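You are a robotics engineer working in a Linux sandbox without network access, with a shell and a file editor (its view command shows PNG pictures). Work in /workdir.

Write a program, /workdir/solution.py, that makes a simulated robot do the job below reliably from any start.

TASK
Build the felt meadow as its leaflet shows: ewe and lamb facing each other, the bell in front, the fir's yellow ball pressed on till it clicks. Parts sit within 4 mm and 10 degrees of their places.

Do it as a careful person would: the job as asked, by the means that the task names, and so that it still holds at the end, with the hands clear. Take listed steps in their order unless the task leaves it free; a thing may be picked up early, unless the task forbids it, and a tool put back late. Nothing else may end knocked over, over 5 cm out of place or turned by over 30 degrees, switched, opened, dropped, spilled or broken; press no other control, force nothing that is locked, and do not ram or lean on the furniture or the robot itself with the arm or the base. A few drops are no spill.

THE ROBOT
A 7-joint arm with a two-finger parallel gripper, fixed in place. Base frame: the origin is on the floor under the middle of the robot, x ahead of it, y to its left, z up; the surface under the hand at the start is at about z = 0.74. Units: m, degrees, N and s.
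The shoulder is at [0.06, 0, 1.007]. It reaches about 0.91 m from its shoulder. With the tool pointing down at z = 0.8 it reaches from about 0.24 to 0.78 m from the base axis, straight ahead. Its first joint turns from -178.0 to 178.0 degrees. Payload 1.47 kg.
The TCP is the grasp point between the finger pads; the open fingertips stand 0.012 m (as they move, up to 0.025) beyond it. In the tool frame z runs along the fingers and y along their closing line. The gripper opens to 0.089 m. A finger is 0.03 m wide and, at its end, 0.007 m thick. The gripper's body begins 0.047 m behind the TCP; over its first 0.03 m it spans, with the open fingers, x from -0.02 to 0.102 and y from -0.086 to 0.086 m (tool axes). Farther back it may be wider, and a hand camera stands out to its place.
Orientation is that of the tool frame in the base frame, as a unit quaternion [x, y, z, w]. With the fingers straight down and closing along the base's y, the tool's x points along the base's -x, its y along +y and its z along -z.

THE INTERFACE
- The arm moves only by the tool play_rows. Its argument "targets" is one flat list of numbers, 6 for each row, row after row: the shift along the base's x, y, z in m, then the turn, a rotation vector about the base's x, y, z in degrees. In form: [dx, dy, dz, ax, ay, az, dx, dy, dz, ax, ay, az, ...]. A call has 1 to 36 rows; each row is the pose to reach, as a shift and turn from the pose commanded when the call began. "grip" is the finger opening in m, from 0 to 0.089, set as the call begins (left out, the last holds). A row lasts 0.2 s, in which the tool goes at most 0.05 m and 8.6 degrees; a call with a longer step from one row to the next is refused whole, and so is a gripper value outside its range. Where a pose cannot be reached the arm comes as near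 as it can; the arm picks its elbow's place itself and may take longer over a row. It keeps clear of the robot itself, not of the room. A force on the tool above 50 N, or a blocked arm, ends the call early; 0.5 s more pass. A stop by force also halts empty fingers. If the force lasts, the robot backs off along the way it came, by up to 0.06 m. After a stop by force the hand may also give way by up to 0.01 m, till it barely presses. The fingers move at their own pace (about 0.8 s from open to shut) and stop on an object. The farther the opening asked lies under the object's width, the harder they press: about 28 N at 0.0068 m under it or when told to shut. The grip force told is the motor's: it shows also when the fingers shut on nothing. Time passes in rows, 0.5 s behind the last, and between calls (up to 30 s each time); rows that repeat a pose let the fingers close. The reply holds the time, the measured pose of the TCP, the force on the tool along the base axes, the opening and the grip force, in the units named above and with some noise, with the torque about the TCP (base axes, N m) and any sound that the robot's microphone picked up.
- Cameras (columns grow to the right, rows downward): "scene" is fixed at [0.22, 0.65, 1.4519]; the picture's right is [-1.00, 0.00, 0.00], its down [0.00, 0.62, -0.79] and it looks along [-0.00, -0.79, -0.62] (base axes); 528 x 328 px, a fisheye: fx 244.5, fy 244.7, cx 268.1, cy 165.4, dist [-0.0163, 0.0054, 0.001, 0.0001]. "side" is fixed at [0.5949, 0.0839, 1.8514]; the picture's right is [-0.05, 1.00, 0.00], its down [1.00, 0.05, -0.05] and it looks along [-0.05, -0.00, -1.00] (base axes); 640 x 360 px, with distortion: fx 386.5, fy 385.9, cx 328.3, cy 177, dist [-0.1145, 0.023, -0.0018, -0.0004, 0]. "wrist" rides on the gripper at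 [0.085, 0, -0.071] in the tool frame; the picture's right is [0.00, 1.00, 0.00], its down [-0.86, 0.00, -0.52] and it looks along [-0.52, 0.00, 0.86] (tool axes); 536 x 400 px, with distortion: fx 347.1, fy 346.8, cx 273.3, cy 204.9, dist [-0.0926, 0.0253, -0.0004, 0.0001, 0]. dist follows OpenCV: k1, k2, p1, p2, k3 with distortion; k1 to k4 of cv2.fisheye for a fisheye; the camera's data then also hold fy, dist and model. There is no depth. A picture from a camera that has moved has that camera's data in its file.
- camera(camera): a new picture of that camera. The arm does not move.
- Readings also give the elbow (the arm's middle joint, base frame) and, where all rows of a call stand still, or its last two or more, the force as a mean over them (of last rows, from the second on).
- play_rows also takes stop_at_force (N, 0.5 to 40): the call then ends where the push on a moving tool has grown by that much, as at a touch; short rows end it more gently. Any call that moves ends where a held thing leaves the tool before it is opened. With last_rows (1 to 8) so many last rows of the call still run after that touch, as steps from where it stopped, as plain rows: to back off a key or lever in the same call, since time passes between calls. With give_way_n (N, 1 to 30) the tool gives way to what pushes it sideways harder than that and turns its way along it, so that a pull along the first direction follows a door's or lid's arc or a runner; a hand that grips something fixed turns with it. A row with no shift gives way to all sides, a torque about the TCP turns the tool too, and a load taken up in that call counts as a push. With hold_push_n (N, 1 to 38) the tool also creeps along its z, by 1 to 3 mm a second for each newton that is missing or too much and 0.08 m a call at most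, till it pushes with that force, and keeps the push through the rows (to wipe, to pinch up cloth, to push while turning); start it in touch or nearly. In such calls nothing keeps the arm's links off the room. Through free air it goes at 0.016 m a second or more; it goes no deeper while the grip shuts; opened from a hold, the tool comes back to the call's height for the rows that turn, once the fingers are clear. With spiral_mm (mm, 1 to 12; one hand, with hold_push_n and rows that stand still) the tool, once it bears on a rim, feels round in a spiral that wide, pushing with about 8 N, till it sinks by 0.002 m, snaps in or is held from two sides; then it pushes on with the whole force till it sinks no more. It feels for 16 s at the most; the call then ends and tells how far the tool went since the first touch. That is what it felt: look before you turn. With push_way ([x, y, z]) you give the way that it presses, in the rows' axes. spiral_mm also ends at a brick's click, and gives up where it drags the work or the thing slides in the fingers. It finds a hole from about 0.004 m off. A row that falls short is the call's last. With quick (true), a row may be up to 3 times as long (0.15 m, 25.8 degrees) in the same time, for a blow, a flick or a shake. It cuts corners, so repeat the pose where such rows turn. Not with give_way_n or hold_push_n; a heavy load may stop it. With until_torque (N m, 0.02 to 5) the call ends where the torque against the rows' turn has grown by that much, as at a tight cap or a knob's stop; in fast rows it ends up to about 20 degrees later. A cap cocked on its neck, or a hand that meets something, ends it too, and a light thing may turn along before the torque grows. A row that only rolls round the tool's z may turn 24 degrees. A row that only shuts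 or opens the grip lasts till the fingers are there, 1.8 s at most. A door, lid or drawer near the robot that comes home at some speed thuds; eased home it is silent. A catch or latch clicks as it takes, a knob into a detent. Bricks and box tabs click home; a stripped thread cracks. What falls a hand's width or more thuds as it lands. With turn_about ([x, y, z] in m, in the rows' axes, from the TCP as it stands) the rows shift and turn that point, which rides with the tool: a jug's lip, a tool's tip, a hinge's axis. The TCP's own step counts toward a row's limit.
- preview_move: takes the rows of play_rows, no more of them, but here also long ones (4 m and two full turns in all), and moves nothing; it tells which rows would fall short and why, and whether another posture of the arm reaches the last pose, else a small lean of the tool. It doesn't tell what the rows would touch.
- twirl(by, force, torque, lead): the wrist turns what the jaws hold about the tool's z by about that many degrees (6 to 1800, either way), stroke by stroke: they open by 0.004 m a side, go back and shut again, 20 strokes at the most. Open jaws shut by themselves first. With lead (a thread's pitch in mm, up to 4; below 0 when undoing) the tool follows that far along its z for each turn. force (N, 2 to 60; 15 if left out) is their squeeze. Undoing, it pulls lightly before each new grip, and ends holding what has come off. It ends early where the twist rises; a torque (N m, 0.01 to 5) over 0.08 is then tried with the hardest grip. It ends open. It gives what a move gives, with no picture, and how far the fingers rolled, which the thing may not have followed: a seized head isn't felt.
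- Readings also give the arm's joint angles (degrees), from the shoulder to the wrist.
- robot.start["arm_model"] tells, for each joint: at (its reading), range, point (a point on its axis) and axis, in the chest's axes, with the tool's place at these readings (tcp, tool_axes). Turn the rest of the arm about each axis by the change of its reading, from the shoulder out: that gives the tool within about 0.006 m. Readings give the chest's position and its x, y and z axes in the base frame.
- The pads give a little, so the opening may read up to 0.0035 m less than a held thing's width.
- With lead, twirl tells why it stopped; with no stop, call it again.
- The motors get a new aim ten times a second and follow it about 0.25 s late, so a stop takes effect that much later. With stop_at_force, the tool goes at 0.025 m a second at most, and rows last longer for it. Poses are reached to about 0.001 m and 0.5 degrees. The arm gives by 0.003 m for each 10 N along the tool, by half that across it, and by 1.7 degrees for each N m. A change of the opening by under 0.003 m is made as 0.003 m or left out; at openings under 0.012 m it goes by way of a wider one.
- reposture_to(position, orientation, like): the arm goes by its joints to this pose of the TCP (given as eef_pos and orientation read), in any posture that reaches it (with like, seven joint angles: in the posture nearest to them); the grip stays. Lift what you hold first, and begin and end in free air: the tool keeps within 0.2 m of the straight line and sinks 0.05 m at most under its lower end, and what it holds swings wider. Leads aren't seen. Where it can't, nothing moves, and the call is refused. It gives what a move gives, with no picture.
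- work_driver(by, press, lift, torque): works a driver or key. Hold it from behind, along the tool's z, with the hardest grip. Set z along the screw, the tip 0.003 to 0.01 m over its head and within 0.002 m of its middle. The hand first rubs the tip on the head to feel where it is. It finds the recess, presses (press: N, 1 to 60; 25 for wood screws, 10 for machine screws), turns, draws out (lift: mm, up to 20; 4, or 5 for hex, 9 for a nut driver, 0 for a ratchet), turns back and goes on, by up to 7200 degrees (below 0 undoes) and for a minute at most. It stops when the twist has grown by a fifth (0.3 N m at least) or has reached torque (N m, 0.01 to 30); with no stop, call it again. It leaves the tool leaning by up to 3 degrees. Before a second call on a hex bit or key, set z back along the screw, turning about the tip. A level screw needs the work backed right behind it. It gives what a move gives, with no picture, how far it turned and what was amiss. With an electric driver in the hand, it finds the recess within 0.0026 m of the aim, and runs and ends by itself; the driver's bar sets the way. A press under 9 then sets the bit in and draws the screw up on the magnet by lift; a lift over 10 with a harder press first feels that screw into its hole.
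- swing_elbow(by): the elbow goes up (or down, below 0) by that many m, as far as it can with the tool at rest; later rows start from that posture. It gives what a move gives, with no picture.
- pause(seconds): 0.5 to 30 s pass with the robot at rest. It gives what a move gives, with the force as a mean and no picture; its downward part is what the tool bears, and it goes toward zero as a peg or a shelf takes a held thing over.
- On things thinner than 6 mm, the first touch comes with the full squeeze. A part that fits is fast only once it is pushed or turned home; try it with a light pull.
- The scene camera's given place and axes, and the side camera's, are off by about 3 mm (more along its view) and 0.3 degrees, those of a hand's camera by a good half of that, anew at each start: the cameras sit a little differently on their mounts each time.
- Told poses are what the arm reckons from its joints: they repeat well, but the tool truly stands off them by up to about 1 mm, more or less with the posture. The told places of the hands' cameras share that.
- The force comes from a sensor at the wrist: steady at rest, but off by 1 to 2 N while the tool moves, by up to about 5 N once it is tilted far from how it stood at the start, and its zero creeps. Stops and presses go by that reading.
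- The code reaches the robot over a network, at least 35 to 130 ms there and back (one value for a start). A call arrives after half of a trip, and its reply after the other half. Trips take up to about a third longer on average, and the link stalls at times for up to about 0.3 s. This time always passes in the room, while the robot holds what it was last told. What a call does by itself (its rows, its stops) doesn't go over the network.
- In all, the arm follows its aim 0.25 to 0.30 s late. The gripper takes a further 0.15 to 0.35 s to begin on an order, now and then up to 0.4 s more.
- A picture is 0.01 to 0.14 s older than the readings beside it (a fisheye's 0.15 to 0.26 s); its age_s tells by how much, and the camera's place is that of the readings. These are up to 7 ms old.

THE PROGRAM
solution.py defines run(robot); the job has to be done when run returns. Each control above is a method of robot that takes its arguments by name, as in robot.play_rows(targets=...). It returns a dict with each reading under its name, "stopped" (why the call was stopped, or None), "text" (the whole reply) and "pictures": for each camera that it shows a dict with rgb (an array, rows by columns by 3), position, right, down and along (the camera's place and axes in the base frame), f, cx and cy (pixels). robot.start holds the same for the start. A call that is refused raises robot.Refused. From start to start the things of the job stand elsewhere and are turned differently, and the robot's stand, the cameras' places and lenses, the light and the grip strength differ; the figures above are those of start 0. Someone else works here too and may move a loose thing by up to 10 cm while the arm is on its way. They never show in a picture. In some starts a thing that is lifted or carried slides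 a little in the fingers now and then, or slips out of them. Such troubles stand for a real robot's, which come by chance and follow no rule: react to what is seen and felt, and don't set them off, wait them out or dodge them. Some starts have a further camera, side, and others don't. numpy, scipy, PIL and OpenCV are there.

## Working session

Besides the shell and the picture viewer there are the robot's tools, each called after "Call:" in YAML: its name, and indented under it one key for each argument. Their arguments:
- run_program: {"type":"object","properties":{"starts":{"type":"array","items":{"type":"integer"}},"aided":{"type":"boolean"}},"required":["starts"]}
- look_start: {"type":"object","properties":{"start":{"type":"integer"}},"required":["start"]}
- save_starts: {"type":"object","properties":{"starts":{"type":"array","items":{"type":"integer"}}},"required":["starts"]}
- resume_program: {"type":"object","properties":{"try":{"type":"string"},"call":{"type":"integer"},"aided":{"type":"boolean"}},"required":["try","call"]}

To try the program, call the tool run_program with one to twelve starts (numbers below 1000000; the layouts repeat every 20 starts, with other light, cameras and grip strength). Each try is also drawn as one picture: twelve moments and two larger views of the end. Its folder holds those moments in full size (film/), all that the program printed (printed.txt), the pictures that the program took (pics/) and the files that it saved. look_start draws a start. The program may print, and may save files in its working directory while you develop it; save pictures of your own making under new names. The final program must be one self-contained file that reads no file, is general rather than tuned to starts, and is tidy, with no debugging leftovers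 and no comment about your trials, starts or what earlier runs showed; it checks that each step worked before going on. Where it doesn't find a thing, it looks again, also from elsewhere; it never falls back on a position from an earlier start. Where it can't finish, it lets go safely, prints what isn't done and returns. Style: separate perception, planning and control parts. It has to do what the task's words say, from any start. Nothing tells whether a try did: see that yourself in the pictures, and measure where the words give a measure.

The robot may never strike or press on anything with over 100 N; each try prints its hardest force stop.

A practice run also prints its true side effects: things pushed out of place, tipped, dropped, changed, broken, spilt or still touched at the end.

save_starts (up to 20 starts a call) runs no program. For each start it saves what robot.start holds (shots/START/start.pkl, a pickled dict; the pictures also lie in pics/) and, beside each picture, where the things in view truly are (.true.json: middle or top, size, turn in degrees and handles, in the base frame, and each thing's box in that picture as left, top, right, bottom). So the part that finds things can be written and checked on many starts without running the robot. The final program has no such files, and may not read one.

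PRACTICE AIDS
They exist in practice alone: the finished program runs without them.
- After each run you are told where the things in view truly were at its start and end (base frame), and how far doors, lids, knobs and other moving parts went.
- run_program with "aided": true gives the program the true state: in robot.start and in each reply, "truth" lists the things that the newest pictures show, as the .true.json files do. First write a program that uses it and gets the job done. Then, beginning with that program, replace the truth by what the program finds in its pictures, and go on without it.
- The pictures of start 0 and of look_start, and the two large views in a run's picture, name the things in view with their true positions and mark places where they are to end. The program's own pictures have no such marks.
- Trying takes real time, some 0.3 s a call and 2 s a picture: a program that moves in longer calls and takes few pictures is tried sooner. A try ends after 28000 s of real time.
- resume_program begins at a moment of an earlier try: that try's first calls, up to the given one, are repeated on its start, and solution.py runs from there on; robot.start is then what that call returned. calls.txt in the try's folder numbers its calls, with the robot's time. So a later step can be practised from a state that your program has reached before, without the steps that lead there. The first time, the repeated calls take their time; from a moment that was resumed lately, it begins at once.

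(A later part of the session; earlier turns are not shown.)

```bash
cd /workdir && cat src/40_arm.py src/50_job.py
```

```text
# ---------------------------------------------------------------------------------------------
# Control: the arm's moves and what it feels.
# ---------------------------------------------------------------------------------------------

class Dropped(Trouble):
    """What the hand held has slipped out."""


class Arm:
    def __init__(self, robot):
        self.robot = robot
        self._read(robot.start)
        self.aim = self.pose        # the pose that the arm was last told to hold

    def _read(self, reply):
        self.pose = pose(1000 * np.array(reply["eef_pos"]), Rotation.from_quat(reply["orientation"]).as_matrix())
        self.force = np.array(reply.get("mean force", reply["force"]))
        self.opening, self.squeeze = 1000 * reply["grip_width"], reply["gripper_force"]
        self.last_joint = reply["joint angles"][6]
        self.clicked = any(word in reply.get("text", "").partition("heard")[2] for word in ("snap", "click"))

    @property
    def state(self):
        """The aim as (x, y, z, wrist, lean, roll), with the wrist's angle on the side where the joint is."""
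        state = state_of(self.aim)
        state[3] = self.last_joint + wrap(state[3] - self.last_joint)
        return state

    def play(self, poses, opening=None, **options):
        """Goes through the poses, one a row; tells whether a touch that was asked for ended the move."""
        if opening is not None:
            options["grip"] = float(opening) / 1000
        for first in range(0, len(poses), 36):
            rows, start = np.array(poses[first:first + 36]), self.aim
            shifts = (rows[:, :3, 3] - start[:3, 3]) / 1000
            try:
                reply = self.robot.play_rows(targets=np.c_[shifts, swing(start, rows)].ravel().tolist(), **options)
            except self.robot.Refused as refusal:
                raise Trouble(f"a move was refused: {refusal}") from None
            self._read(reply)
            self.aim, stopped = rows[-1], reply["stopped"]
            if stopped and "as much as was asked" in stopped:
                way = unit(shifts[-1])
                self.aim = pose(start[:3, 3] + way * (way @ (self.pose[:3, 3] - start[:3, 3])), self.pose[:3, :3])
                return True
            if stopped:
                self.aim = self.pose
                raise (Dropped if "left the tool" in stopped else Trouble)(stopped)
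        return False

    def _off(self, goal):
        """How far the hand is from a pose; a degree counts as 1.5 mm."""
        return max(gap(self.pose, goal), 1.5 * np.linalg.norm(swing(self.pose, goal)))

    def travel(self, rows, opening=None):
        """Goes through free air and checks that it arrived."""
        self.play(rows + rows[-1:], opening)
        if self._off(rows[-1]) > 1.5:
            self.aim = self.pose
        if self._off(rows[-1]) > 6:
            raise Trouble("the arm falls short")

    def line(self, goal, step):
        return straight(self.state, state_of(goal), step)

    def slide(self, by, step=15):
        """Shifts the hand in a straight line, or as near to it as the arm reaches."""
        self.travel(self.line(within_reach(shifted(self.aim, by)), step))

    def feel(self, goal, force, step=5):
        """Goes toward a pose in a straight line; tells whether it touched something on the way."""
        return self.play(self.line(goal, step) + [goal], stop_at_force=force)

    def settle(self, goal):
        """Makes up for what is missing of a pose that the hand has all but reached."""
        for _ in range(3):
            if self._off(goal) > 0.65:
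                self.aim = self.pose
                self.play([goal, goal])

    def grip(self, opening):
        self.play([self.aim], opening)

    def picture(self):
        return self.robot.camera(camera="wrist")["pictures"]["wrist"]


# ---------------------------------------------------------------------------------------------
# The job: survey the bench, then put each part in its seat in the leaflet's order.
# ---------------------------------------------------------------------------------------------

TRIES = 9                       # for each seat
HOPS = [(0, 0, 0)] + [(radius * np.cos(angle), radius * np.sin(angle), 0) for radius, count in ((1.1, 5), (2.2, 9))
                      for angle in np.linspace(0, 2 * np.pi, count, endpoint=False)]


class Job:
    def __init__(self, robot):
        self.arm, self.scene = Arm(robot), Scene()
        self.held = self.hold = None        # the part in the hand, posed in the tool frame, and how it is held
        self.last_seen = None               # where the part that is being worked on last was
        self.clicked = False

    # Moving and looking

    def go(self, goal, opening=None, without=None):
        """Takes the hand and its load to a pose; the fingers move only once they are clear."""
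        arm, space = self.arm, Space(self.scene.relief(without))
        load = np.zeros((0, 3)) if self.held is None else carry(self.held.pose, self.held.part.corners)
        width = max(arm.opening, opening or 0)
        if opening is not None and abs(opening - arm.opening) > 3:
            lack = 8 - min(space.headroom(arm.aim[None], size)[0][0] for size in (arm.opening, opening))
            if lack > 0:
                arm.slide(UP * min(lack, 160), 30)
        arm.travel(plan_route(space, arm.state, goal, width, load), opening)

    def look(self):
        return View(self.arm.picture(), self.arm.pose, self.arm.opening, self.scene.tone, self.scene.mount)

    def look_at(self, target, yaws, dip, distance):
        self.go(plan_view(Space(self.scene.relief()), target, np.array(yaws), dip, distance), WIDEST)
        return self.look()

    @property
    def ahead(self):
        """The yaw with which the camera looks across the board toward the robot's side."""
        return heading(-self.scene.board.pose[:3, 1])

    # The survey

    def find_board(self):
        """Looks down from high up, in a fan round the robot, till the whole board has been seen."""
        arm, scene, views = self.arm, self.scene, []
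        arm.slide(UP * max(1100 - arm.aim[2, 3], 1), ROW_SHIFT)
        for bearing in (20, 50, -10, 80, -40, 110, -70):
            target = SHOULDER * (1, 1, 0) + turn(UP, bearing) @ (490, 0, MAT_TOP)
            arm.travel(arm.line(view_pose(target, bearing + 180, 92, 570), ROW_SHIFT), WIDEST)
            picture = arm.picture()
            scene.tone = board_tone(picture["rgb"]) if scene.tone is None else scene.tone
            if scene.tone is not None:
                views.append(View(picture, arm.pose, arm.opening, scene.tone, scene.mount))
                found = rectangle(views, "mat", MAT_TOP)
                if found and abs(np.array(found[1]) - np.ptp(BOARD.corners, axis=0)[:2]).max() < 20:
                    facing = 180 * (carry(inverse(found[0]), SHOULDER)[1] > 0)
                    return scene.lay_out(Thing(BOARD, found[0] @ pose((0, 0, TABLE_TOP - MAT_TOP), turn(UP, facing))))
        raise Trouble("the board is not to be seen")

    def scan(self, aside=0, height=380):
        """Pictures of the whole board from above."""
        spots = [carry(self.scene.board.pose, (x, -10, MAT_TOP - TABLE_TOP)) for x in (-340, -170, 0, 170, 320)]
        if gap(pose(spots[-1]), self.arm.pose) < gap(pose(spots[0]), self.arm.pose):
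            spots.reverse()
        return [self.look_at(spot, [self.ahead + aside], 90, height) for spot in spots]

    def round_the_slab(self):
        """Pictures of the slab from three sides."""
        middle = raised(self.scene.slab.pose, SLAB_HEIGHT)[:3, 3]
        return [self.look_at(middle, [self.ahead + aside], dip, 300) for aside, dip in ((-75, 70), (0, 82), (75, 70))]

    def survey(self):
        """Finds the board, the slab, what is built so far and the parts that lie about."""
        scene = self.scene
        if scene.board is None:
            self.find_board()
        for aside in (0, 40, -40):
            views = self.scan(aside)
            board, slab = flat_thing(BOARD, views, [], TABLE_TOP), flat_thing(SLAB, views, [], MAT_TOP)
            if board and slab:
                break
        else:
            raise Trouble("the slab is not to be seen")
        if scene.slab:
            for thing in scene.seated.values():
                thing.pose = slab.pose @ inverse(scene.slab.pose) @ thing.pose
        scene.lay_out(board, slab)
        close = self.round_the_slab()
        if not scene.seated:
            slab, scene.mount = calibrate(slab, close + views)
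        scene.lay_out(refine(board, views, [], (3, 3, 0.1, 0.01, 0.01, 1), (3, 2)),
                      refine(slab, close, scene.things, (2, 2, 0.1, 0.01, 0.01, 1), (3, 2)))
        scene.take_stock(views + close)

    def search(self, part):
        """A loose part of this kind; if none is known, looks where it last was and then everywhere."""
        scene = self.scene
        if not scene.loose(part) and self.last_seen is not None:
            spot = np.r_[self.last_seen[:2], MAT_TOP]
            toward = heading(SHOULDER - spot)
            scene.spot(part, [self.look_at(spot, [toward + aside], 78, 290) for aside in (-50, 50)])
        for aside, height in ((0, 330), (60, 300), (-60, 300)):
            if not scene.loose(part):
                scene.spot(part, self.scan(aside, height))
        if not scene.loose(part):
            raise Trouble(f"the {part.name} is not to be seen")
        return scene.loose(part)[0]

    # Taking a part

    def choose(self, thing, seat, variety):
        """A grasp and its target: the seat, or first a free spot for a part that lies tipped or hemmed in."""
        space = Space(self.scene.relief(thing))
        direct, parking = [seat_target(seat, self.scene.base(seat))], list(parking_targets(space.relief, thing))
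        slender = thing.part in (BLACK_LEG, BROWN_LEG, TRUNK)
        targets = direct + parking if slender or thing.tilt < 8 else parking[:1] + direct * (thing.tilt < 35) + parking[1:]
        for target in targets:
            grasp = plan_grasp(space, thing, target, self.arm.state[3], variety)
            if grasp:
                return grasp, None if target in direct else target
        return None, None

    def approach(self, thing, seat, variety):
        """Measures a thing from the side and from right above; gives its grasp and a parking target, if any."""
        scene, views = self.scene, []
        grasp, parking = self.choose(thing, seat, variety)
        yaw = heading(-grasp.tool[:3, 0] if grasp else SHOULDER - thing.middle)
        for side_look in ([] if scene.on_stand(thing) and grasp else [True]) + [False]:
            if side_look:
                views.append(self.look_at(thing.middle, [yaw + 70, yaw - 70], 62, 170))
            elif grasp is None:
                views.append(self.look_at(thing.middle, [yaw], 75, 170))
            else:
                top = carry(thing.pose, thing.part.corners)[:, 2].max()
                self.go(within_reach(raised(grasp.tool, max(top + 45 - grasp.tool[2, 3], 45))), grasp.opening)
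                views.append(self.look())
            self.last_seen = thing.middle
            if not scene.update(thing, views):
                raise Trouble(f"the {thing.part.name} is not where it was")
            grasp, parking = self.choose(thing, seat, variety)
        if grasp is None:
            raise Trouble(f"there is no way to grip the {thing.part.name}")
        return grasp, parking

    def take(self, thing, grasp):
        arm, hold = self.arm, grasp.hold
        top = carry(thing.pose, thing.part.corners)[:, 2].max()
        self.go(within_reach(raised(grasp.tool, max(top + 32 - grasp.tool[2, 3], 25))), grasp.opening)
        blocked = arm.feel(raised(grasp.tool, 25), 4) or arm.feel(raised(grasp.tool, 3), 4)
        if not blocked:
            arm.settle(raised(grasp.tool, 3))
            if arm.feel(grasp.tool, 3, 1.5):
                arm.slide(UP * 0.7)
        if blocked:
            raise Trouble(f"the fingers met something at the {thing.part.name}")
        arm.grip(hold.width - hold.squeeze if hold.squeeze else 0)
        if abs(arm.opening - hold.width + 1.5) > 4.5 or arm.squeeze < 1.5:
            arm.grip(grasp.opening)
            raise Trouble(f"the grip on the {thing.part.name} is not as planned")
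        held = inverse(arm.pose) @ grasp.tool @ grasp.held
        held[1, 3] -= carry(held, hold.at)[1]
        self.scene.forget(thing)
        self.held, self.hold = Thing(thing.part, held), hold
        arm.slide(UP * 18, 6)

    # Putting it down

    def placing(self, target, stickiness):
        space = Space(self.scene.relief())
        return plan_placing(space, self.held.pose, self.hold.width, target, self.arm.state[3], stickiness)

    def release(self, opening, away):
        part, tool = self.held.part, self.arm.pose
        self.arm.grip(opening)
        thing, self.held = Thing(part, tool @ self.held.pose), None
        self.last_seen = thing.middle
        self.scene.things.append(thing)
        self.arm.slide(away)
        return thing

    def park(self, targets):
        """Sets down what the hand holds on a free spot."""
        arm = self.arm
        placing = next(filter(None, (self.placing(target, 200) for target in targets)), None)
        if placing is None:
            raise Trouble(f"there is no way to set the {self.held.part.name} down")
        tool = raised(placing.goal @ inverse(self.held.pose), placing.short)
        self.go(raised(tool, 20))
        arm.feel(raised(tool, 0 if placing.short else -3), 3, 2.5)
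        self.release(placing.opening, -25 * tool[:3, 2])

    def sight(self, seat):
        """Hovers over a seat and measures both it and the part in the hand; gives the seat's base as seen."""
        arm, scene, held = self.arm, self.scene, self.held
        base = scene.base(seat)
        placing = self.placing(seat_target(seat, base), 200)
        if placing is None:
            raise Trouble(f"the {held.part.name} does not reach its seat as it is held")
        mouth = carry(base.pose @ seat.at, np.add(seat.mouth, UP * seat.depth))
        hover = raised(placing.goal @ inverse(held.pose), seat.depth + 35)
        self.go(within_reach(sighting(hover, carry(held.pose, held.part.corners), mouth)))
        view = self.look()
        fitted, rating = scene.fit_held(Thing(held.part, arm.pose @ held.pose), self.hold, view, arm.pose)
        if rating.fill < 0.2:
            raise Trouble(f"the {held.part.name} is not in the hand as planned")
        held.pose = inverse(arm.pose) @ fitted.pose
        return scene.fit_base(seat, view, fitted)

    def insert(self, seat, base, placing):
        """Lowers the part into its seat, trying all round where it sits on the rim; tells whether it went in."""
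        arm, axis = self.arm, base.pose[:3, 2]
        entry = shifted(placing.goal @ inverse(self.held.pose), axis * seat.depth)
        travel = seat.depth - placing.short
        arm.feel(within_reach(shifted(entry, axis * 15)), 4)
        if not arm.feel(shifted(entry, axis * 4), 4):
            arm.settle(shifted(entry, axis * 4))
        for hop in HOPS:
            start = shifted(entry, hop)
            if any(hop):
                lifted = shifted(arm.aim, axis * max(2.5 + sunk, 2.5))
                arm.play(arm.line(lifted, 4) + [lifted] + 2 * [shifted(start, axis * max(2.5, 2.5 - sunk))])
            for force in (3, 6):
                touched = arm.feel(shifted(start, -axis * (travel + (0 if placing.short else 6))), force, 2)
                sunk = (entry[:3, 3] - arm.pose[:3, 3]) @ axis
                if sunk > travel - 1.5:
                    break
            if sunk > seat.enough:
                if touched or placing.short:
                    return True
                break
        arm.slide(axis * (15 + max(sunk, 0)))
        return False

    def put(self, seat):
        for _ in range(3):
            base = self.sight(seat)
            if base is None:
                raise Trouble(f"the {seat.base.name} is not where it was")
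            if base.part is not SLAB:
                self.scene.base(seat).pose = base.pose
            placing = self.placing(seat_target(seat, base), 10)
            if placing and self.insert(seat, base, placing):
                self.scene.seated[seat] = self.release(placing.opening, UP * 20)
                return
        raise Trouble(f"the {seat.part.name} does not go in")

    def look_across(self, thing):
        """A picture of a thing from one side of where the camera is now."""
        yaw = heading(-self.arm.aim[:3, 0])
        return self.look_at(thing.middle, [yaw + 60, yaw - 60], 58, 180)

    def press(self, seat, most):
        """Presses a part down with the shut fingertips, till it clicks or the force is this much."""
        arm, thing = self.arm, self.scene.seated[seat]
        axis = self.scene.base(seat).pose[:3, 2]
        top = carry(thing.pose, np.add(seat.mouth, UP * thing.part.height))
        rots = np.array([hand_turn(heading(SHOULDER - top) + aside, lean) for aside, lean in product((0, -40, 40), range(0, -21, -4))])
        tools = pose(top - rots[..., 2] * fingertip(0), rots)
        tool = tools[reach_costs(tools, 10).argmin()]
        self.go(within_reach(raised(tool, 25)), 0)
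        arm.feel(raised(tool, 4), 4)
        arm.settle(raised(tool, 4))
        idle, clicked = arm.force, False
        arm.feel(shifted(tool, -axis * 14), 3, 1.5)
        for _ in range(30):
            clicked |= arm.clicked
            if clicked or (arm.force - idle) @ axis > most:
                break
            aside = np.cross(axis, np.cross(tool[:3, 3] - arm.pose[:3, 3], axis))
            arm.play(2 * [shifted(arm.aim, 0.7 * aside - 1.6 * axis)])
        arm.play([shifted(arm.aim, axis * rise) for rise in (8, 16, 24)])
        arm.aim = arm.pose
        return clicked

    def confirm(self, seat):
        """Checks that a part sits in its seat, and presses it home if it has to be."""
        scene, thing = self.scene, self.scene.seated[seat]
        for _ in range(3):
            fitted, rating, (aside, high, angle) = scene.fit_seated(seat, [self.look_across(thing)])
            if not rating.good or aside > 3.3 or angle > 8:
                break
            thing.pose = fitted.pose
            if seat.part is BALL and not self.clicked:
                self.clicked = self.press(seat, 42)
            elif high > 2.8 and seat.part not in TIERS:
                self.press(seat, 8)
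            elif high <= 2.8:
                return
        scene.forget(thing)
        raise Trouble(f"the {seat.part.name} does not sit in its place")

    # The whole

    def step(self, seat, variety):
        thing = self.search(seat.part)
        grasp, parking = self.approach(thing, seat, variety)
        self.take(thing, grasp)
        if parking:
            self.park([parking])
        else:
            self.put(seat)
            self.confirm(seat)

    def free_the_hand(self, trouble):
        """After a trouble: backs off, and sets down what the hand still holds."""
        for _ in range(3):
            try:
                if self.held and (isinstance(trouble, Dropped) or self.arm.opening < 3):
                    self.held, self.last_seen = None, self.arm.pose[:3, 3]
                self.arm.slide(UP * 25)
                if self.held:
                    thing = Thing(self.held.part, self.arm.pose @ self.held.pose @ pose(rot=turn([1.0, 0, 0], 180)))
                    self.park(parking_targets(self.scene.relief(), thing))
                return
            except Trouble as another:
                trouble = another

    def build(self):
        self.survey()
        for seat in SEATS:
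            failures = 0
            for _ in range(TRIES):
                if seat not in self.scene.seated:
                    try:
                        self.step(seat, failures)
                    except Trouble as trouble:
                        print(f"Trouble with the {seat.part.name}: {trouble}")
                        failures += 1
                        self.free_the_hand(trouble)
            if seat not in self.scene.seated:
                return
            self.last_seen = None


def run(robot):
    job = Job(robot)
    try:
        job.build()
    except Trouble as trouble:
        print(f"Stopped: {trouble}")
    missing = [seat.part.name for seat in SEATS if seat not in job.scene.seated]
    print("Not done: " + ", ".join(missing) if missing else "The meadow is built.")
```

```bash
cd /workdir && cat dev/trace.py dev/lib.py dev/show.py dev/lg.sh; ls runs dev tmp data; nproc; free -g
```

```text
# ---- development tracing (not part of the final program)
import sys, pickle, time, traceback, zlib
np.set_printoptions(precision=1, suppress=True, linewidth=200)
_T = dict(n=0, t=0.0, calls=0, truth={}, job=None, cpu=time.process_time())
def _log(*a): print(f"[{_T['t']:.0f}s c{_T['calls']}]", *a, flush=True)
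def _truth(r):
    t = r.get('truth')
    if t: _T['truth'] = t if isinstance(t, list) else t.get('things', [])
_read0 = Arm._read
def _read(self, reply):
    _read0(self, reply); _T['t'] = reply['time']; _T['reply'] = {k: v for k, v in reply.items() if k not in ('pictures', 'truth')}
    if 'heard' in reply.get('text', ''): _log('   HEARD', reply['text'].partition('heard')[2][:60].split('\n')[0])
Arm._read = _read
_play0 = Arm.play
def _play(self, poses, *a, **k):
    _T['calls'] += (len(poses) + 35) // 36
    return _play0(self, poses, *a, **k)
Arm.play = _play
def _picture(self):
    r = self.robot.camera(camera='wrist'); _T['calls'] += 1; _T['n'] += 1; _truth(r); j = _T['job']; sc = j.scene
    p = dict(r['pictures']['wrist']); p['jpg'] = cv2.imencode('.png', p.pop('rgb'))[1]
    pickle.dump(dict(picture=p, state=_T['reply'], truth=_T['truth'], tone=sc.tone, mount=sc.mount, where=[f.name for f in traceback.extract_stack()[-5:-1]],
                     things=[(t.part.name, t.pose) for t in sc.others()], seated={SEATS.index(s): sc.others().index(t) for s, t in sc.seated.items()},
                     held=j.held and (j.held.part.name, j.held.pose, j.held.part.holds.index(j.hold))), open(f"v{_T['n']:03d}.pkl", 'wb'))
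    return r['pictures']['wrist']
Arm.picture = _picture
def _wrap(cls, name, show):
    f = getattr(cls, name)
    def g(self, *a, **k):
        pre = [x.pose.copy() if isinstance(x, Thing) else None for x in a]
        out = f(self, *a, **k); s = show(self, a, out, pre)
        if s: _log(s)
        return out
    setattr(cls, name, g)
_m = lambda m: f"m{m.seen:.2f}/{m.fill:.2f}/{m.edge:.2f}"
def _d(a, b, part, R=np.eye(3), at=None):
    at = part.middle if at is None else at
    return f"d{(carry(b, at) - carry(a, at)) @ R} r{swing(a, b) @ R}"
_N = {'black leg':BLACK_LEG,'brown leg':BROWN_LEG,'ewe body':EWE,'lamb body':LAMB,'ewe head':EWE_HEAD,'lamb head':LAMB_HEAD,'bell collar':COLLAR,'tail pompom':POMPOM,'felt top ball':BALL,'largest fir tier':TIERS[0],'large fir tier':TIERS[1],'small fir tier':TIERS[2],'smallest fir tier':TIERS[3],'fir trunk':TRUNK}
def _vs(thing, tool=np.eye(4)):
    c = carry(thing.pose, (thing.part.corners.min(0) + thing.part.corners.max(0)) / 2)
    T = [t for t in _T['truth'] if _N.get(t['name']) is thing.part]
    if not T: return ''
    t = min(T, key=lambda t: np.linalg.norm(np.array(t['centre']) * 1000 - c))
    return f"TRUE{(np.array(t['centre']) * 1000 - c) @ tool[:3, :3]} tilt{t.get('tilt')}" + ('' if thing.part.round else f" yaw{wrap(t['yaw'] - heading(thing.pose[:3, 0])):.0f}")
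_wrap(Scene, 'take_stock', lambda s, a, o, p: 'stock ' + '; '.join(f"{t.part.name[:7]} {carry(inverse(s.board.pose), t.middle)[:2].round().astype(int)} t{t.tilt:.0f}" for t in s.things if not s.on_stand(t)) + f" | on stands {sum(s.on_stand(t) for t in s.things)} mount {s.mount[:3,3]}")
_wrap(Scene, 'update', lambda s, a, o, p: f"  v{_T['n']} update {a[0].part.name} {o} " + (f"d{a[0].middle - carry(p[0], a[0].part.middle)} tilt{a[0].tilt:.0f} " + ' '.join(_m(match(a[0], [v], s.others(a[0]))) for v in a[1]) + ' ' + _vs(a[0]) if o else ''))
_wrap(Scene, 'fit_held', lambda s, a, o, p: f"  v{_T['n']} held {_d(p[0], o[0].pose, a[0].part, a[3][:3,:3], a[1].at)} {_m(o[1])} {_vs(o[0], a[3])}")
_wrap(Scene, 'fit_base', lambda s, a, o, p: f"  v{_T['n']} base " + ('NONE' if o is None else f"{_d(s.base(a[0]).pose, o.pose, o.part, at=np.add(a[0].at[:3,3], UP*a[0].depth))} {_m(match(o, [a[1]], s.others(s.base(a[0])) + [a[2]]))}"))
_wrap(Scene, 'fit_seated', lambda s, a, o, p: f"  v{_T['n']} seated {a[0].part.name} {np.array(o[2])} {_m(o[1])} {_vs(Thing(a[0].part, s.base(a[0]).pose @ a[0].at))}")
_wrap(Job, 'take', lambda s, a, o, p: f"TAKE {a[0].part.name} h{a[0].part.holds.index(a[1].hold)} at{carry(a[1].held, a[1].hold.at)} ang{np.array(hand_angles(a[1].tool))} w{s.arm.opening:.1f} gf{s.arm.squeeze}")
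_wrap(Job, 'park', lambda s, a, o, p: "PARKED")
_wrap(Job, 'press', lambda s, a, o, p: f"  pressed {o}")
_feel0 = Arm.feel
def _feel(self, goal, force, step=5):
    o = _feel0(self, goal, force, step)
    if o: _T.setdefault('touch', []).append(round(float(self.pose[2, 3] - goal[2, 3]), 1))
    return o
Arm.feel = _feel
_ins0 = Job.insert
def _ins(self, seat, base, placing):
    _T['touch'] = []; o = _ins0(self, seat, base, placing)
    _log(f"  insert {o} short{placing.short:.1f} touches(above end){_T['touch']} ang{np.array(hand_angles(self.arm.pose))} F{self.arm.force}"); return o
Job.insert = _ins
_init0 = Job.__init__
def _init(self, robot): _T['job'] = self; _init0(self, robot)
Job.__init__ = _init
_run0 = run
def run(robot):
    out = sys.stdout; sys.stdout = open('log.txt', 'w'); _truth(robot.start)
    try: _run0(robot)
    except Exception: traceback.print_exc(file=sys.stdout)
    _log('END cpu', round(time.process_time() - _T['cpu'])); sys.stdout.flush(); sys.stdout = out
    print(''.join(l for l in open('log.txt') if l.startswith(('Trouble', 'Stopped', 'Not done', 'The meadow')) or 'Error' in l or 'END' in l)[-900:])
import pickle,glob,os,time,sys
_src=''.join(open(f).read() for f in sorted(glob.glob('/workdir/src/*.py')))
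open('/workdir/tmp/built.py','w').write(_src); sys.path.insert(0,'/workdir/tmp')
exec(compile(_src,'/workdir/tmp/built.py','exec'))
np.set_printoptions(precision=2,suppress=True,linewidth=170)
def rd(f): return pickle.load(open(f,'rb'))
def toolpose(s): return pose(1000*np.array(s['eef_pos']),Rotation.from_quat(s['orientation']).as_matrix())
def load(f,tone=None,mount=np.eye(4)):
    r=rd(f); p=r['pictures']['wrist']; s=r['state']
    v=View(p,toolpose(s),1000*s['grip_width'],board_tone(p['rgb']) if tone is None else tone,mount); v.rgb=p['rgb']; v.tool=toolpose(s); v.name=os.path.basename(f)[:-4]; v.opening=1000*s['grip_width']; return v
PAL=dict(mat=(120,80,170),grass=(110,200,60),fir=(0,100,70),wood=(230,170,70),beige=(0,220,220),brown=(130,60,20),white=(255,255,255),dark=(60,60,60),red=(255,0,0),yellow=(255,255,0),cloth=(170,130,0),shade=(0,0,120))
def labels(v):
    im=sum(v._chances[n][...,None]/255*np.array(c) for n,c in PAL.items()); im[~v.clear]=im[~v.clear]*0.5+[100,0,60]; return im.astype(np.uint8)
def crop(v,things,others=(),size=240,text='',centre=None,span=None,img=None):
    t=things[0]; uv=v.pixels(carry(t.pose,t.part.corners)); m=(uv.max(0)+uv.min(0))/2 if centre is None else centre; sc=size/(span or (uv.max(0)-uv.min(0)).max()*1.15+14)
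    im=cv2.warpAffine(v.rgb if img is None else img,np.array([[-sc,0,size/2+m[0]*sc],[0,-sc,size/2+m[1]*sc]]),(size,size),flags=cv2.INTER_CUBIC)
    for t in things:
        for p,P,n in outline(v,t,in_the_way(v,t,others)):
            for q in v.pixels(P): 
                x,y=np.round(size/2-(q-m)*sc).astype(int)
                if 0<=x<size and 0<=y<size: im[y:y+2,x:x+2]=(0,255,255)
    for k,l in enumerate(text.split('\n')): cv2.putText(im,l,(2,12+13*k),0,0.42,(255,255,0),1)
    return im
def sheet(ims,cols,out='/workdir/tmp/a.png'):
    ims=list(ims)
    while len(ims)%cols: ims.append(ims[0]*0)
    cv2.imwrite(out,np.vstack([np.hstack(ims[i:i+cols]) for i in range(0,len(ims),cols)])[...,::-1])
NAMES={'meadow slab':SLAB,'black leg':BLACK_LEG,'brown leg':BROWN_LEG,'ewe body':EWE,'lamb body':LAMB,'ewe head':EWE_HEAD,'lamb head':LAMB_HEAD,'bell collar':COLLAR,'tail pompom':POMPOM,'felt top ball':BALL,'largest fir tier':TIERS[0],'large fir tier':TIERS[1],'small fir tier':TIERS[2],'smallest fir tier':TIERS[3],'fir trunk':TRUNK}
SETS=(0,2,3,4,6,8,11,12,13,16,19)
def truth(i):
    T=rd(f'/workdir/data/{i}/things.pkl'); out={}
    for n,t in T.items():
        if n in NAMES:
            p=NAMES[n]; R=turn(UP,t['yaw']); c=(p.corners.min(0)+p.corners.max(0))/2; out[p]=Thing(p,pose(np.array(t['centre'])*1000-R@c,R)); out[p].true=t
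    t=T['fir trunk']; RB=turn(UP,t['yaw']); o=np.array(t['centre'])*1000-RB@[230,-40,0]; o[2]=740; out[BOARD]=Thing(BOARD,pose(o,RB))
    return out
PARTS={p.name:p for p in [BOARD,*NAMES.values()]}
def shot(run,n):
    """a traced picture: view with .scene, .held, .truth"""
    r=rd(f'/workdir/runs/{run}/v{n:03d}.pkl'); p=r['picture']; p['rgb']=cv2.imdecode(p['jpg'],1); s=r['state']
    v=View(p,toolpose(s),1000*s['grip_width'],r['tone'] if r['tone'] is not None else board_tone(p['rgb']),r['mount']); v.rgb=p['rgb']; v.tool=toolpose(s); v.r=r
    sc=v.scene=Scene(); T=[Thing(PARTS[n],q) for n,q in r['things']]; sc.tone,sc.mount=r['tone'],r['mount']
    if T:
        sc.things=[t for t in T if t.part not in (BOARD,SLAB)]; sc.lay_out(*[t for t in T if t.part in (BOARD,SLAB)]); sc.seated={SEATS[i]:T[k] for i,k in r['seated'].items()}
    v.held=r['held'] and Thing(PARTS[r['held'][0]],v.tool@r['held'][1]); v.hold=r['held'] and v.held.part.holds[r['held'][2]]
    v.truth=[t for t in r['truth'] if t['name'] in NAMES]
    return v
def full(v,things=None,text=''):
    im=v.rgb.copy(); T=(v.scene.things+([v.held] if v.held else [])) if things is None else things
    for t in T:
        for p,P,n in outline(v,t,in_the_way(v,t,v.scene.others())):
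            for x,y in v.pixels(P).round().astype(int):
                if 0<=x<536 and 0<=y<400: im[y,x]=(0,255,255)
    cv2.putText(im,text,(4,16),0,0.55,(255,255,0),1); return im
exec(open('/workdir/dev/lib.py').read())
ns=[int(a) for a in sys.argv[2:]]; sheet([full(shot(sys.argv[1],n),text=f'v{n}') for n in ns],min(3,len(ns)) if len(ns)!=4 else 2)
#!/bin/bash
# lg.sh run from-pattern lines
sed -n "/$2/,\$p" /workdir/runs/$1/log.txt | head -${3:-40} | sed -e 's/ \+/ /g' -e 's/\[ /[/g' -e 's/ \]/]/g' -e 's/touches(above end)/T/' | cut -c1-${4:-150}
data:
0
11
12
13
16
19
2
3
4
6
8

dev:
armv1.py
base.py
cam.py
ds.py
exp.py
lg.sh
lib.py
shapefit.py
show.py
trace.py

runs:
002_start9
003_start9
004_start9
005_start17
006_start9
007_start9
008_start9
009_start9
010_start9
011_start9
012_start9
013_start29
013_start49
013_start69
014_start49
014_start9
015_start13
015_start2
016_start0
016_start11
016_start12
016_start16
016_start19
016_start3
016_start4
016_start6
016_start8
018_start3
018_start9
019_start3
019_start9
020_start11
020_start16
020_start2
020_start29
020_start4
020_start69

tmp:
a.png
all_scene.png
all_side.png
all_wrist.png
b.png
ba.py
ba2.py
ba9.py
built.py
c.png
c1.py
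cal.pkl
close.pkl
col.py
col2.py
colours.pkl
d1.py
d2.py
env.py
env2.py
fix17.npy
fix9.npy
g.py
m.py
mont.py
ortho.py
p1.py
pm.py
s0_scene.png
s0_side.png
s0_wrist.png
sf1.py
sf2.py
sf3.py
side1.png
side12.png
side3.png
side6.png
survey.pkl
t.py
t.txt
under.py
v1.py
v2.py
v3.py
v4.py
2
               total        used        free      shared  buff/cache   available
Mem:               3           0           3           0           0           3
Swap:              0           0           0
```

```bash
cd /workdir && dev/lg.sh 020_start4 "stock" 140 170; ls runs/020_start4 | grep -v pkl
```

```text
[26s c19] stock ewe's b [-331 124] t0; lamb's [354 -155] t0; largest [310 35] t0; large t [225 121] t0; ewe's h [-380 19] t52; lamb's [-223 -94] t0; small t [372 106] t18
[41s c21] v10 update black leg True d[0.9 0.7 -0.] tilt1 m0.89/0.92/0.95 TRUE[1.1 0.7 0.2] tilt0
[49s c27] TAKE black leg h0 at[0. 0. 13.8] ang[-47.2 0.8 -0.4] w10.9 gf27.9
[52s c29] v11 held d[-0. -0.5 0.1] r[0.1 0.3 0.] m0.86/0.87/0.91 TRUE[0.7 0.8 -0.2] tilt1
[52s c29] v11 base d[0. 1.2 0.1] r[0. 0. 0.1] m0.76/0.92/0.73
[63s c35] insert True short0.0 T[16.0, 16.0, 4.0] ang[-41.9 0.4 -0.1] F[-0.1 -0.1 0.5]
[68s c39] v12 seated black leg [1. -2.2 0.7] m0.85/0.74/0.90 TRUE[1. 0.6 -1.6] tilt0
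[70s c41] v13 update black leg True d[0.9 -0.2 -0.1] tilt1 m0.90/0.91/0.98 TRUE[1. 1.8 0.2] tilt0
[79s c48] TAKE black leg h0 at[0. 0. 13.8] ang[20. 1.2 -0.2] w10.9 gf28.2
[82s c50] v14 held d[0.2 0.5 0.5] r[0. 0.1 -0.] m0.90/0.76/0.88 TRUE[1.3 -1. -0.7] tilt1
[82s c50] v14 base d[0.8 0.4 -0.] r[0. 0. 0.1] m0.59/0.96/0.77
[105s c64] insert True short0.0 T[16.2, 15.5, 17.1, 17.1, 16.0, 15.9, 17.2, 3.5] ang[18. 0.3 0.1] F[0.9 -0.3 0.7]
[111s c69] v15 seated black leg [0.6 -2.2 0.7] m0.82/0.90/0.97 TRUE[0.8 1.5 -1.6] tilt0
[114s c71] v16 update black leg True d[1.1 0.4 -0.1] tilt1 m0.90/0.91/0.98 TRUE[0.7 0.4 0.1] tilt0
[123s c78] TAKE black leg h0 at[0. 0. 13.8] ang[-32.5 0.9 -0.4] w10.9 gf27.6
[125s c80] v17 held d[0. -0.4 0.2] r[-0.2 0.5 0.] m0.85/0.87/0.91 TRUE[0.8 0.5 -0.5] tilt1
[125s c80] v17 base d[0.5 1. -0.] r[0. 0. 0.] m0.75/0.93/0.79
[132s c83] insert True short0.0 T[4.8] ang[-32.3 0.5 0.3] F[-0.2 0.2 0.8]
[137s c87] v18 seated black leg [0.5 -2.1 0.5] m0.84/0.70/0.87 TRUE[1.5 1.2 -1.6] tilt0
[139s c89] v19 update black leg True d[0.9 -0. -0.1] tilt1 m0.90/0.91/0.97 TRUE[0.8 1.1 0.2] tilt0
[148s c95] TAKE black leg h0 at[0. 0. 13.8] ang[19.7 1.4 -0.2] w10.9 gf27.9
[150s c97] v20 held d[0.2 0.1 0.2] r[0. 1. -0.] m0.90/0.81/0.87 TRUE[0.2 -0.5 -1.2] tilt2
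[150s c97] v20 base d[1. 0.4 0.] r[0. 0. 0.] m0.70/0.95/0.77
[157s c100] insert True short0.0 T[3.7] ang[-2.2 0.8 -0.4] F[-0.1 0.4 0.5]
[162s c104] v21 seated black leg [0.5 -2. 0.6] m0.83/0.77/0.94 TRUE[1.4 2.1 -1.6] tilt0
[164s c106] v22 update brown leg True d[0. -0.7 -0.] tilt1 m0.90/0.94/0.93 TRUE[1.5 1.5 0.2] tilt0
[173s c112] TAKE brown leg h0 at[0. 0. 16.8] ang[55.2 0.8 0.1] w9.2 gf28.1
[175s c114] v23 held d[0.1 1.1 0.4] r[-0.2 0.4 0.] m0.85/0.34/0.73 TRUE[0.8 -2. -0.5] tilt2
[175s c114] v23 base d[0.8 -0.8 -0.] r[-0. -0. 0.] m0.63/0.97/0.88
[196s c127] insert True short0.0 T[15.9, 15.9, 16.3, 16.0, 16.0, 15.8, 16.1, 3.6] ang[46.2 0.4 -0.8] F[-0.1 0. 0.7]
[202s c132] v24 seated brown leg [0.8 -2.3 0.7] m0.81/0.61/0.84 TRUE[2. 1.1 -1.6] tilt0
[204s c134] v25 update brown leg True d[1. 0.1 -0.1] tilt2 m0.90/0.93/0.93 TRUE[0.5 0.9 0.2] tilt0
[212s c140] TAKE brown leg h0 at[-4. 0. 16.8] ang[-11.1 1.6 -0.2] w9.2 gf28.0
[215s c142] v26 held d[0.4 0.1 0.4] r[0. 1. -0.] m0.90/0.37/0.70 TRUE[0.8 -1. -1.] tilt2
[215s c142] v26 base d[1.2 0.4 -0.3] r[-0. 0. 0.] m0.72/0.95/0.82
[221s c145] insert True short0.0 T[3.9] ang[-13. 1.2 -0.] F[0. 0.1 0.3]
[228s c150] v27 seated brown leg [0.6 -2.4 0.7] m0.79/0.63/0.89 TRUE[1.5 1.6 -1.6] tilt0
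[230s c152] v28 update brown leg True d[0.3 -0.7 -0.1] tilt1 m0.90/0.94/0.93 TRUE[1.1 1.8 0.2] tilt0
[238s c158] TAKE brown leg h0 at[0. 0. 16.8] ang[42.8 0.9 0.1] w9.2 gf28.4
[240s c160] v29 held d[0.5 1.4 1.7] r[-0.4 0.3 0.] m0.82/0.40/0.77 TRUE[-0.3 -1.4 0.4] tilt2
[240s c160] v29 base d[1. -0.9 0.] r[-0. -0. 0.] m0.64/0.96/0.89
[247s c164] insert True short0.0 T[16.6, 4.5] ang[41.8 0.8 -0.6] F[-0.3 0.1 0.]
[254s c169] v30 seated brown leg [0.7 -2.7 0.8] m0.80/0.68/0.88 TRUE[1.3 1.9 -1.6] tilt0
[256s c171] v31 update brown leg True d[0.7 0.4 -0.1] tilt2 m0.90/0.94/0.93 TRUE[0.6 0.8 0.2] tilt0
[264s c177] TAKE brown leg h0 at[-4. 0. 16.8] ang[-22. 1.8 0.] w9.2 gf28.5
[266s c179] v32 held d[0.1 -0.1 -0.3] r[0.1 0.8 -0.] m0.86/0.39/0.76 TRUE[-0. -0.3 -0.5] tilt2
[266s c179] v32 base d[1. 0.2 -0.1] r[-0. -0. 0.] m0.67/0.95/0.86
[276s c185] insert True short0.0 T[4.5] ang[-17.2 0.5 0.] F[-0.1 0.2 0.3]
[281s c189] v33 seated brown leg [0.6 -2.4 0.8] m0.79/0.64/0.89 TRUE[1.8 1.4 -1.6] tilt0
[284s c191] v34 update ewe's body True d[1. 0.1 0.6] tilt0 m0.97/0.96/0.89 TRUE[0.1 1.4 -0.5] tilt0 yaw-0
[288s c193] v35 update ewe's body True d[-0.4 -0.7 -0.2] tilt0 m0.97/0.95/0.76 m0.94/0.94/0.85 TRUE[0.5 2.1 -0.2] tilt0 yaw-0
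[300s c199] TAKE ewe's body h0 at[0. 0. 9.2] ang[87.5 0. -0.] w52.7 gf28.1
[302s c201] v36 held d[0.3 1.9 0.4] r[-1.8 0.2 -0.6] m0.66/0.79/0.25 TRUE[-0.6 -1.7 -0.3] tilt1 yaw-1
[302s c201] v36 base d[-0.1 -0.5 0.] r[-0. 0. -0.] m0.32/0.97/0.86
[309s c204] insert True short0.0 T[4.8] ang[90.9 -0.1 -1.5] F[-0.3 0.2 0.6]
[315s c209] v37 seated ewe's body [1.2 -0.1 0.7] m0.96/0.96/0.89 TRUE[1.2 1.4 -1.4] tilt0 yaw-1
[319s c211] v38 update lamb's body True d[0.5 -0.6 0.6] tilt0 m0.94/0.94/0.78 TRUE[1.7 1.9 -0.4] tilt0 yaw1
[323s c213] v39 update lamb's body True d[-0.8 0.9 -0.3] tilt0 m0.94/0.92/0.54 m0.96/0.97/0.85 TRUE[2.4 1. -0.1] tilt0 yaw1
[336s c222] TAKE lamb's body h0 at[0. 0. 12.8] ang[102. -0. -0.] w40.1 gf27.2
[339s c224] v40 held d[0.9 2. -1.] r[0.3 -0.1 0.3] m0.77/0.93/0.83 TRUE[-0.8 -2.4 1.] tilt0 yaw1
[339s c224] v40 base d[0.1 -0.8 0.] r[0. -0. -0.] m0.43/0.98/0.88
[348s c229] insert True short0.0 T[12.6, 5.6] ang[74.3 -0.3 -0.2] F[0. -0.2 1.]
[355s c234] v41 seated lamb's body [1.9 -0.7 1.] m0.94/0.93/0.88 TRUE[2.6 1.1 -1.5] tilt0 yaw0
[357s c236] v42 update tail pompom True d[0.9 0. 0.] tilt0 m1.00/0.95/0.96 TRUE[0.9 1.7 0.7] tilt0
[361s c238] v43 update tail pompom True d[-0.4 0.6 0.] tilt0 m1.00/0.94/0.78 m1.00/0.99/0.93 TRUE[1.3 1. 0.6] tilt0
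Trouble with the tail pompom: the grip on the tail pompom is not as planned
[375s c248] v44 update tail pompom True d[0.1 -0.8 -0.] tilt0 m1.00/0.94/0.96 TRUE[1.2 0.8 0.7] tilt0
[379s c250] v45 update tail pompom True d[-0.2 1. 0.] tilt0 m1.00/0.91/0.68 m1.00/0.99/0.93 TRUE[1.4 -0.2 0.6] tilt0
[388s c256] TAKE tail pompom h0 at[-8. 0. 20.7] ang[-67.7 0. 0.] w15.3 gf1.9
[390s c258] v46 held d[-0.3 -0.2 -0.6] r[-0. 0. 0.] m0.80/0.19/0.50 TRUE[0.2 0.1 -0.2] tilt2
Trouble with the tail pompom: the tail pompom is not in the hand as planned
[399s c263] PARKED
[402s c265] v47 update tail pompom True d[-0.1 -1.7 1.2] tilt0 m1.00/0.97/0.96 TRUE[0.9 1.1 0.7] tilt0
[404s c267] v48 update tail pompom True d[0.2 0.7 0.] tilt0 m1.00/0.95/0.83 m1.00/0.98/0.96 TRUE[0.7 0.4 0.6] tilt0
[417s c276] TAKE tail pompom h0 at[8. 0. 20.7] ang[-46. 7.5 -0.] w14.3 gf2.3
[418s c278] v49 held d[0.2 -0.5 0.5] r[-0. 0. 0.] m0.79/0.80/0.53 TRUE[0.2 0.3 -0.8] tilt1
[418s c278] v49 base d[-1.1 2.3 0.3] r[-0.2 0.6 0.1] m0.77/0.97/0.92
[426s c282] insert True short0.0 T[3.7] ang[-55.3 7.1 -0.5] F[-0.2 0.1 1.]
[431s c286] v50 seated tail pompom [1.9 0.5 0.6] m1.00/0.98/0.55 TRUE[1.2 -0.7 -0.5] tilt0
[434s c288] v51 update collar True d[0.1 1.2 0.] tilt1 m0.98/0.91/0.84 TRUE[2.7 -0.4 -0.2] tilt0 yaw0
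Trouble with the collar: the grip on the collar is not as planned
[444s c297] v52 update collar True d[-0.3 -0.1 0.] tilt1 m0.97/0.91/0.83 TRUE[2. -0.2 -0.2] tilt0 yaw0
Trouble with the collar: the grip on the collar is not as planned
[456s c307] v53 update collar True d[-0.9 0. 0.1] tilt1 m0.98/0.92/0.84 TRUE[2. -1.1 -0.3] tilt0 yaw0
Trouble with the collar: the grip on the collar is not as planned
[467s c317] v54 update collar True d[-0.1 0.3 0.] tilt1 m0.98/0.92/0.85 TRUE[2.2 -1.3 -0.3] tilt0 yaw-0
[476s c323] TAKE collar h0 at[4. -0. 20.4] ang[-56.6 0.7 0.7] w24.5 gf27.9
[478s c325] v55 held d[-0.1 -0.7 0.6] r[0. 0.4 0.5] m0.86/0.72/0.47 TRUE[-2.4 -0.6 -0.6] tilt1 yaw-21
[478s c325] v55 base d[0.1 -0.5 -0.1] r[-0. -0.4 0.7] m0.86/0.97/0.92
[549s c372] insert False short0.0 T[22.3, 22.3, 23.0, 23.0, 23.0, 23.0, 23.4, 23.4, 23.3, 23.3, 23.1, 23.1, 23.1, 23.1, 23.2, 23.1, 23.2, 23.1, 23.2, 23.2, 23.1, 23.1, 22
[550s c374] v56 held d[-0.4 0.2 0.3] r[0. 0.1 -0.3] m0.87/0.73/0.48 TRUE[-1.4 -0.6 -0.8] tilt1 yaw-20
[550s c374] v56 base d[0.8 -0.6 -0.] r[-0. -0. 0.9] m0.87/0.97/0.92
[625s c424] insert False short0.0 T[22.8, 22.4, 22.8, 22.7, 21.9, 22.0, 22.9, 22.9, 23.0, 23.1, 23.0, 22.9, 22.9, 23.0, 22.9, 22.9, 22.9, 22.9, 22.9, 22.9, 23.0, 22.9, 23
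[626s c426] v57 held d[-0.1 -0.2 0.4] r[-0. -0.5 0.2] m0.87/0.72/0.47 TRUE[-1.8 -0.7 -0.9] tilt1 yaw-20
[626s c426] v57 base d[-0.4 0.6 -0.1] r[0. 0. 0.6] m0.86/0.97/0.91
[700s c474] insert False short0.0 T[21.3, 21.7, 21.7, 21.8, 22.6, 22.6, 22.7, 22.7, 22.8, 22.5, 21.6, 21.5, 22.3, 22.4, 22.4, 22.4, 22.7, 22.6, 22.8, 22.7, 22.9, 22.7, 22
Trouble with the collar: the collar does not go in
[709s c479] PARKED
[711s c481] v58 update collar True d[1.1 -0.2 1.9] tilt7 m1.00/0.90/0.88 TRUE[0.4 -0.5 -0.6] tilt0 yaw1
[714s c483] v59 update collar True d[-0.5 0.3 -0.7] tilt0 m1.00/0.87/0.77 m0.97/0.88/0.83 TRUE[0.9 -0.9 0.] tilt0 yaw1
[726s c492] TAKE collar h0 at[0. 0. 21.9] ang[-55.7 -0. 0.] w24.1 gf27.8
[728s c494] v60 held d[0.6 -0.6 0.9] r[0.1 -1.2 -0.] m0.84/0.81/0.68 TRUE[-1.9 1.3 -1.1] tilt0 yaw0
[728s c494] v60 base d[-0.4 0.2 -0.5] r[-0.2 -0.1 -0.3] m0.86/0.97/0.90
[738s c500] insert True short0.0 T[4.6] ang[-93.7 -1.2 0.3] F[-0.2 0.1 0.7]
[743s c504] v61 seated collar [0.9 -1.4 1.2] m0.70/0.95/0.89 TRUE[1.7 -1.1 -0.4] tilt0 yaw-0
[746s c506] v62 update ewe's head True d[1.2 -0.1 -1.9] tilt48 m0.94/0.97/0.86 TRUE[1. 0.8 -0.4] tilt48 yaw2
[750s c508] v63 update ewe's head True d[-0.9 -0.1 0.2] tilt57 m0.91/0.97/0.59 m0.96/0.97/0.67 TRUE[1.9 1. -0.6] tilt48 yaw-1
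[760s c514] TAKE ewe's head h1 at[0. -0. 18.4] ang[121.2 -17.3 15.] w43.2 gf27.3
[768s c518] PARKED
[771s c520] v64 update ewe's head True d[-2.2 0.9 -3.4] tilt0 m0.99/0.95/0.87 TRUE[0.5 0.9 0.1] tilt0 yaw1
[774s c522] v65 update ewe's head True d[-0.4 0.8 0.4] tilt0 m0.99/0.95/0.63 m1.00/0.96/0.80 TRUE[0.9 0.2 -0.3] tilt0 yaw0
[784s c528] TAKE ewe's head h0 at[-11.5 0. 15.8] ang[-18.4 0. -0.] w26.9 gf27.9
[789s c530] v66 held d[0.2 2.1 -1.1] r[-0.1 -0.5 1.9] m0.70/0.90/0.42 TRUE[-0.7 -2.1 1.2] tilt0 yaw2
[789s c530] v66 base d[0.2 -2.4 -0.4] r[0.1 -0.2 -0.3] m0.67/0.90/0.85
[796s c534] insert True short0.0 T[6.9] ang[81.9 -0.7 -0.4] F[0. 0.2 0.6]
[802s c539] v67 seated ewe's head [1.4 -0.8 2.3] m0.99/0.95/0.81 TRUE[1.8 1.9 -0.1] tilt0 yaw2
[805s c541] v68 update lamb's head True d[0.5 0.2 0.] tilt0 m0.98/0.94/0.90 TRUE[0.1 1.6 -0.6] tilt0 yaw-0
[809s c543] v69 update lamb's head True d[-0.6 0.7 -0.] tilt0 m0.98/0.91/0.61 m1.00/0.96/0.93 TRUE[0.7 0.8 -0.6] tilt0 yaw-0
[818s c549] TAKE lamb's head h0 at[11.5 0. 15.9] ang[-55. -0. 0.] w22.8 gf27.9
[824s c551] v70 held d[0.4 2.1 -0.4] r[-0.1 0.9 0.4] m0.70/0.90/0.87 TRUE[-1.2 -2.9 0.2] tilt1 yaw0
[824s c551] v70 base d[-1.5 -0.7 -0.2] r[-0.8 -0.1 0.] m0.96/0.97/0.84
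[830s c554] insert True short0.0 T[5.8] ang[80. 1.1 -0.2] F[-0.7 0. 0.7]
[836s c559] v71 seated lamb's head [1.2 -0.5 1.8] m0.97/0.90/0.85 TRUE[0.7 2.8 -1.6] tilt0 yaw-0
[839s c561] v72 update trunk True d[0.2 -0.2 -0.] tilt0 m0.89/0.89/0.89 TRUE[1.7 1.7 -0.5] tilt0
[851s c570] TAKE trunk h0 at[0. 0. 6.7] ang[21.2 0.2 -0.2] w8.2 gf28.0
[854s c572] v73 held d[0. 1.6 0.4] r[-0.3 -0.1 -0.] m0.86/0.59/0.74 TRUE[0.9 -1.8 -0.4] tilt1
[854s c572] v73 base d[1.4 -0.1 0.1] r[0. 0. -0.] m0.63/0.96/0.74
[866s c579] insert True short0.0 T[16.0, 16.1, 3.5] ang[23.5 -0.3 0.] F[-0.1 0.2 0.4]
[872s c584] v74 seated trunk [1.1 -1.9 0.7] m0.90/0.77/0.86 TRUE[1. 0.9 -2.2] tilt0
[876s c586] v75 update largest tier True d[-0.2 -0.2 0.2] tilt0 m1.00/0.98/0.87 TRUE[1.5 1.6 -0.1] tilt0
[878s c588] v76 update largest tier True d[-0. 0.1 0.1] tilt0 m1.00/0.98/0.86 m1.00/0.98/0.77 TRUE[1.5 1.5 -0.2] tilt0
[889s c595] TAKE largest tier h0 at[0. 0. 17.3] ang[41.3 0. -0.] w57.1 gf27.7
[891s c597] v77 held d[0.3 1.9 0.] r[0.3 -3.6 0.] m0.98/0.93/0.79 TRUE[0.4 -2.2 0.2] tilt1
[891s c597] v77 base d[-0.5 -2.4 -0.] r[0.8 -0.2 0.] m0.86/0.81/0.83
[903s c601] insert True short23.8 T[] ang[39.6 -2.9 0.2] F[-0.3 0.1 -0.2]
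[909s c605] v78 seated largest tier [2. 2.5 1.1] m0.90/0.97/0.92 TRUE[0.8 2.2 -0.3] tilt0
[912s c607] v79 update large tier True d[1.1 -2. 3.6] tilt2 m1.00/0.97/0.91 TRUE[0.2 3.7 -3.5] tilt0
[914s c609] v80 update large tier True d[-0.9 1.5 -3.3] tilt0 m1.00/0.97/0.80 m1.00/0.98/0.76 TRUE[1.1 2.2 -0.3] tilt0
[924s c616] TAKE large tier h0 at[0. 0. 18.8] ang[47.1 0. 0.] w49.0 gf27.4
[926s c618] v81 held d[-0.6 1.3 0.3] r[0.2 -2.8 0.] m0.98/0.90/0.75 TRUE[0. -2.2 -0.1] tilt1
calls.txt
film
film.png
log.txt
pics
printed.txt
solution.py
```

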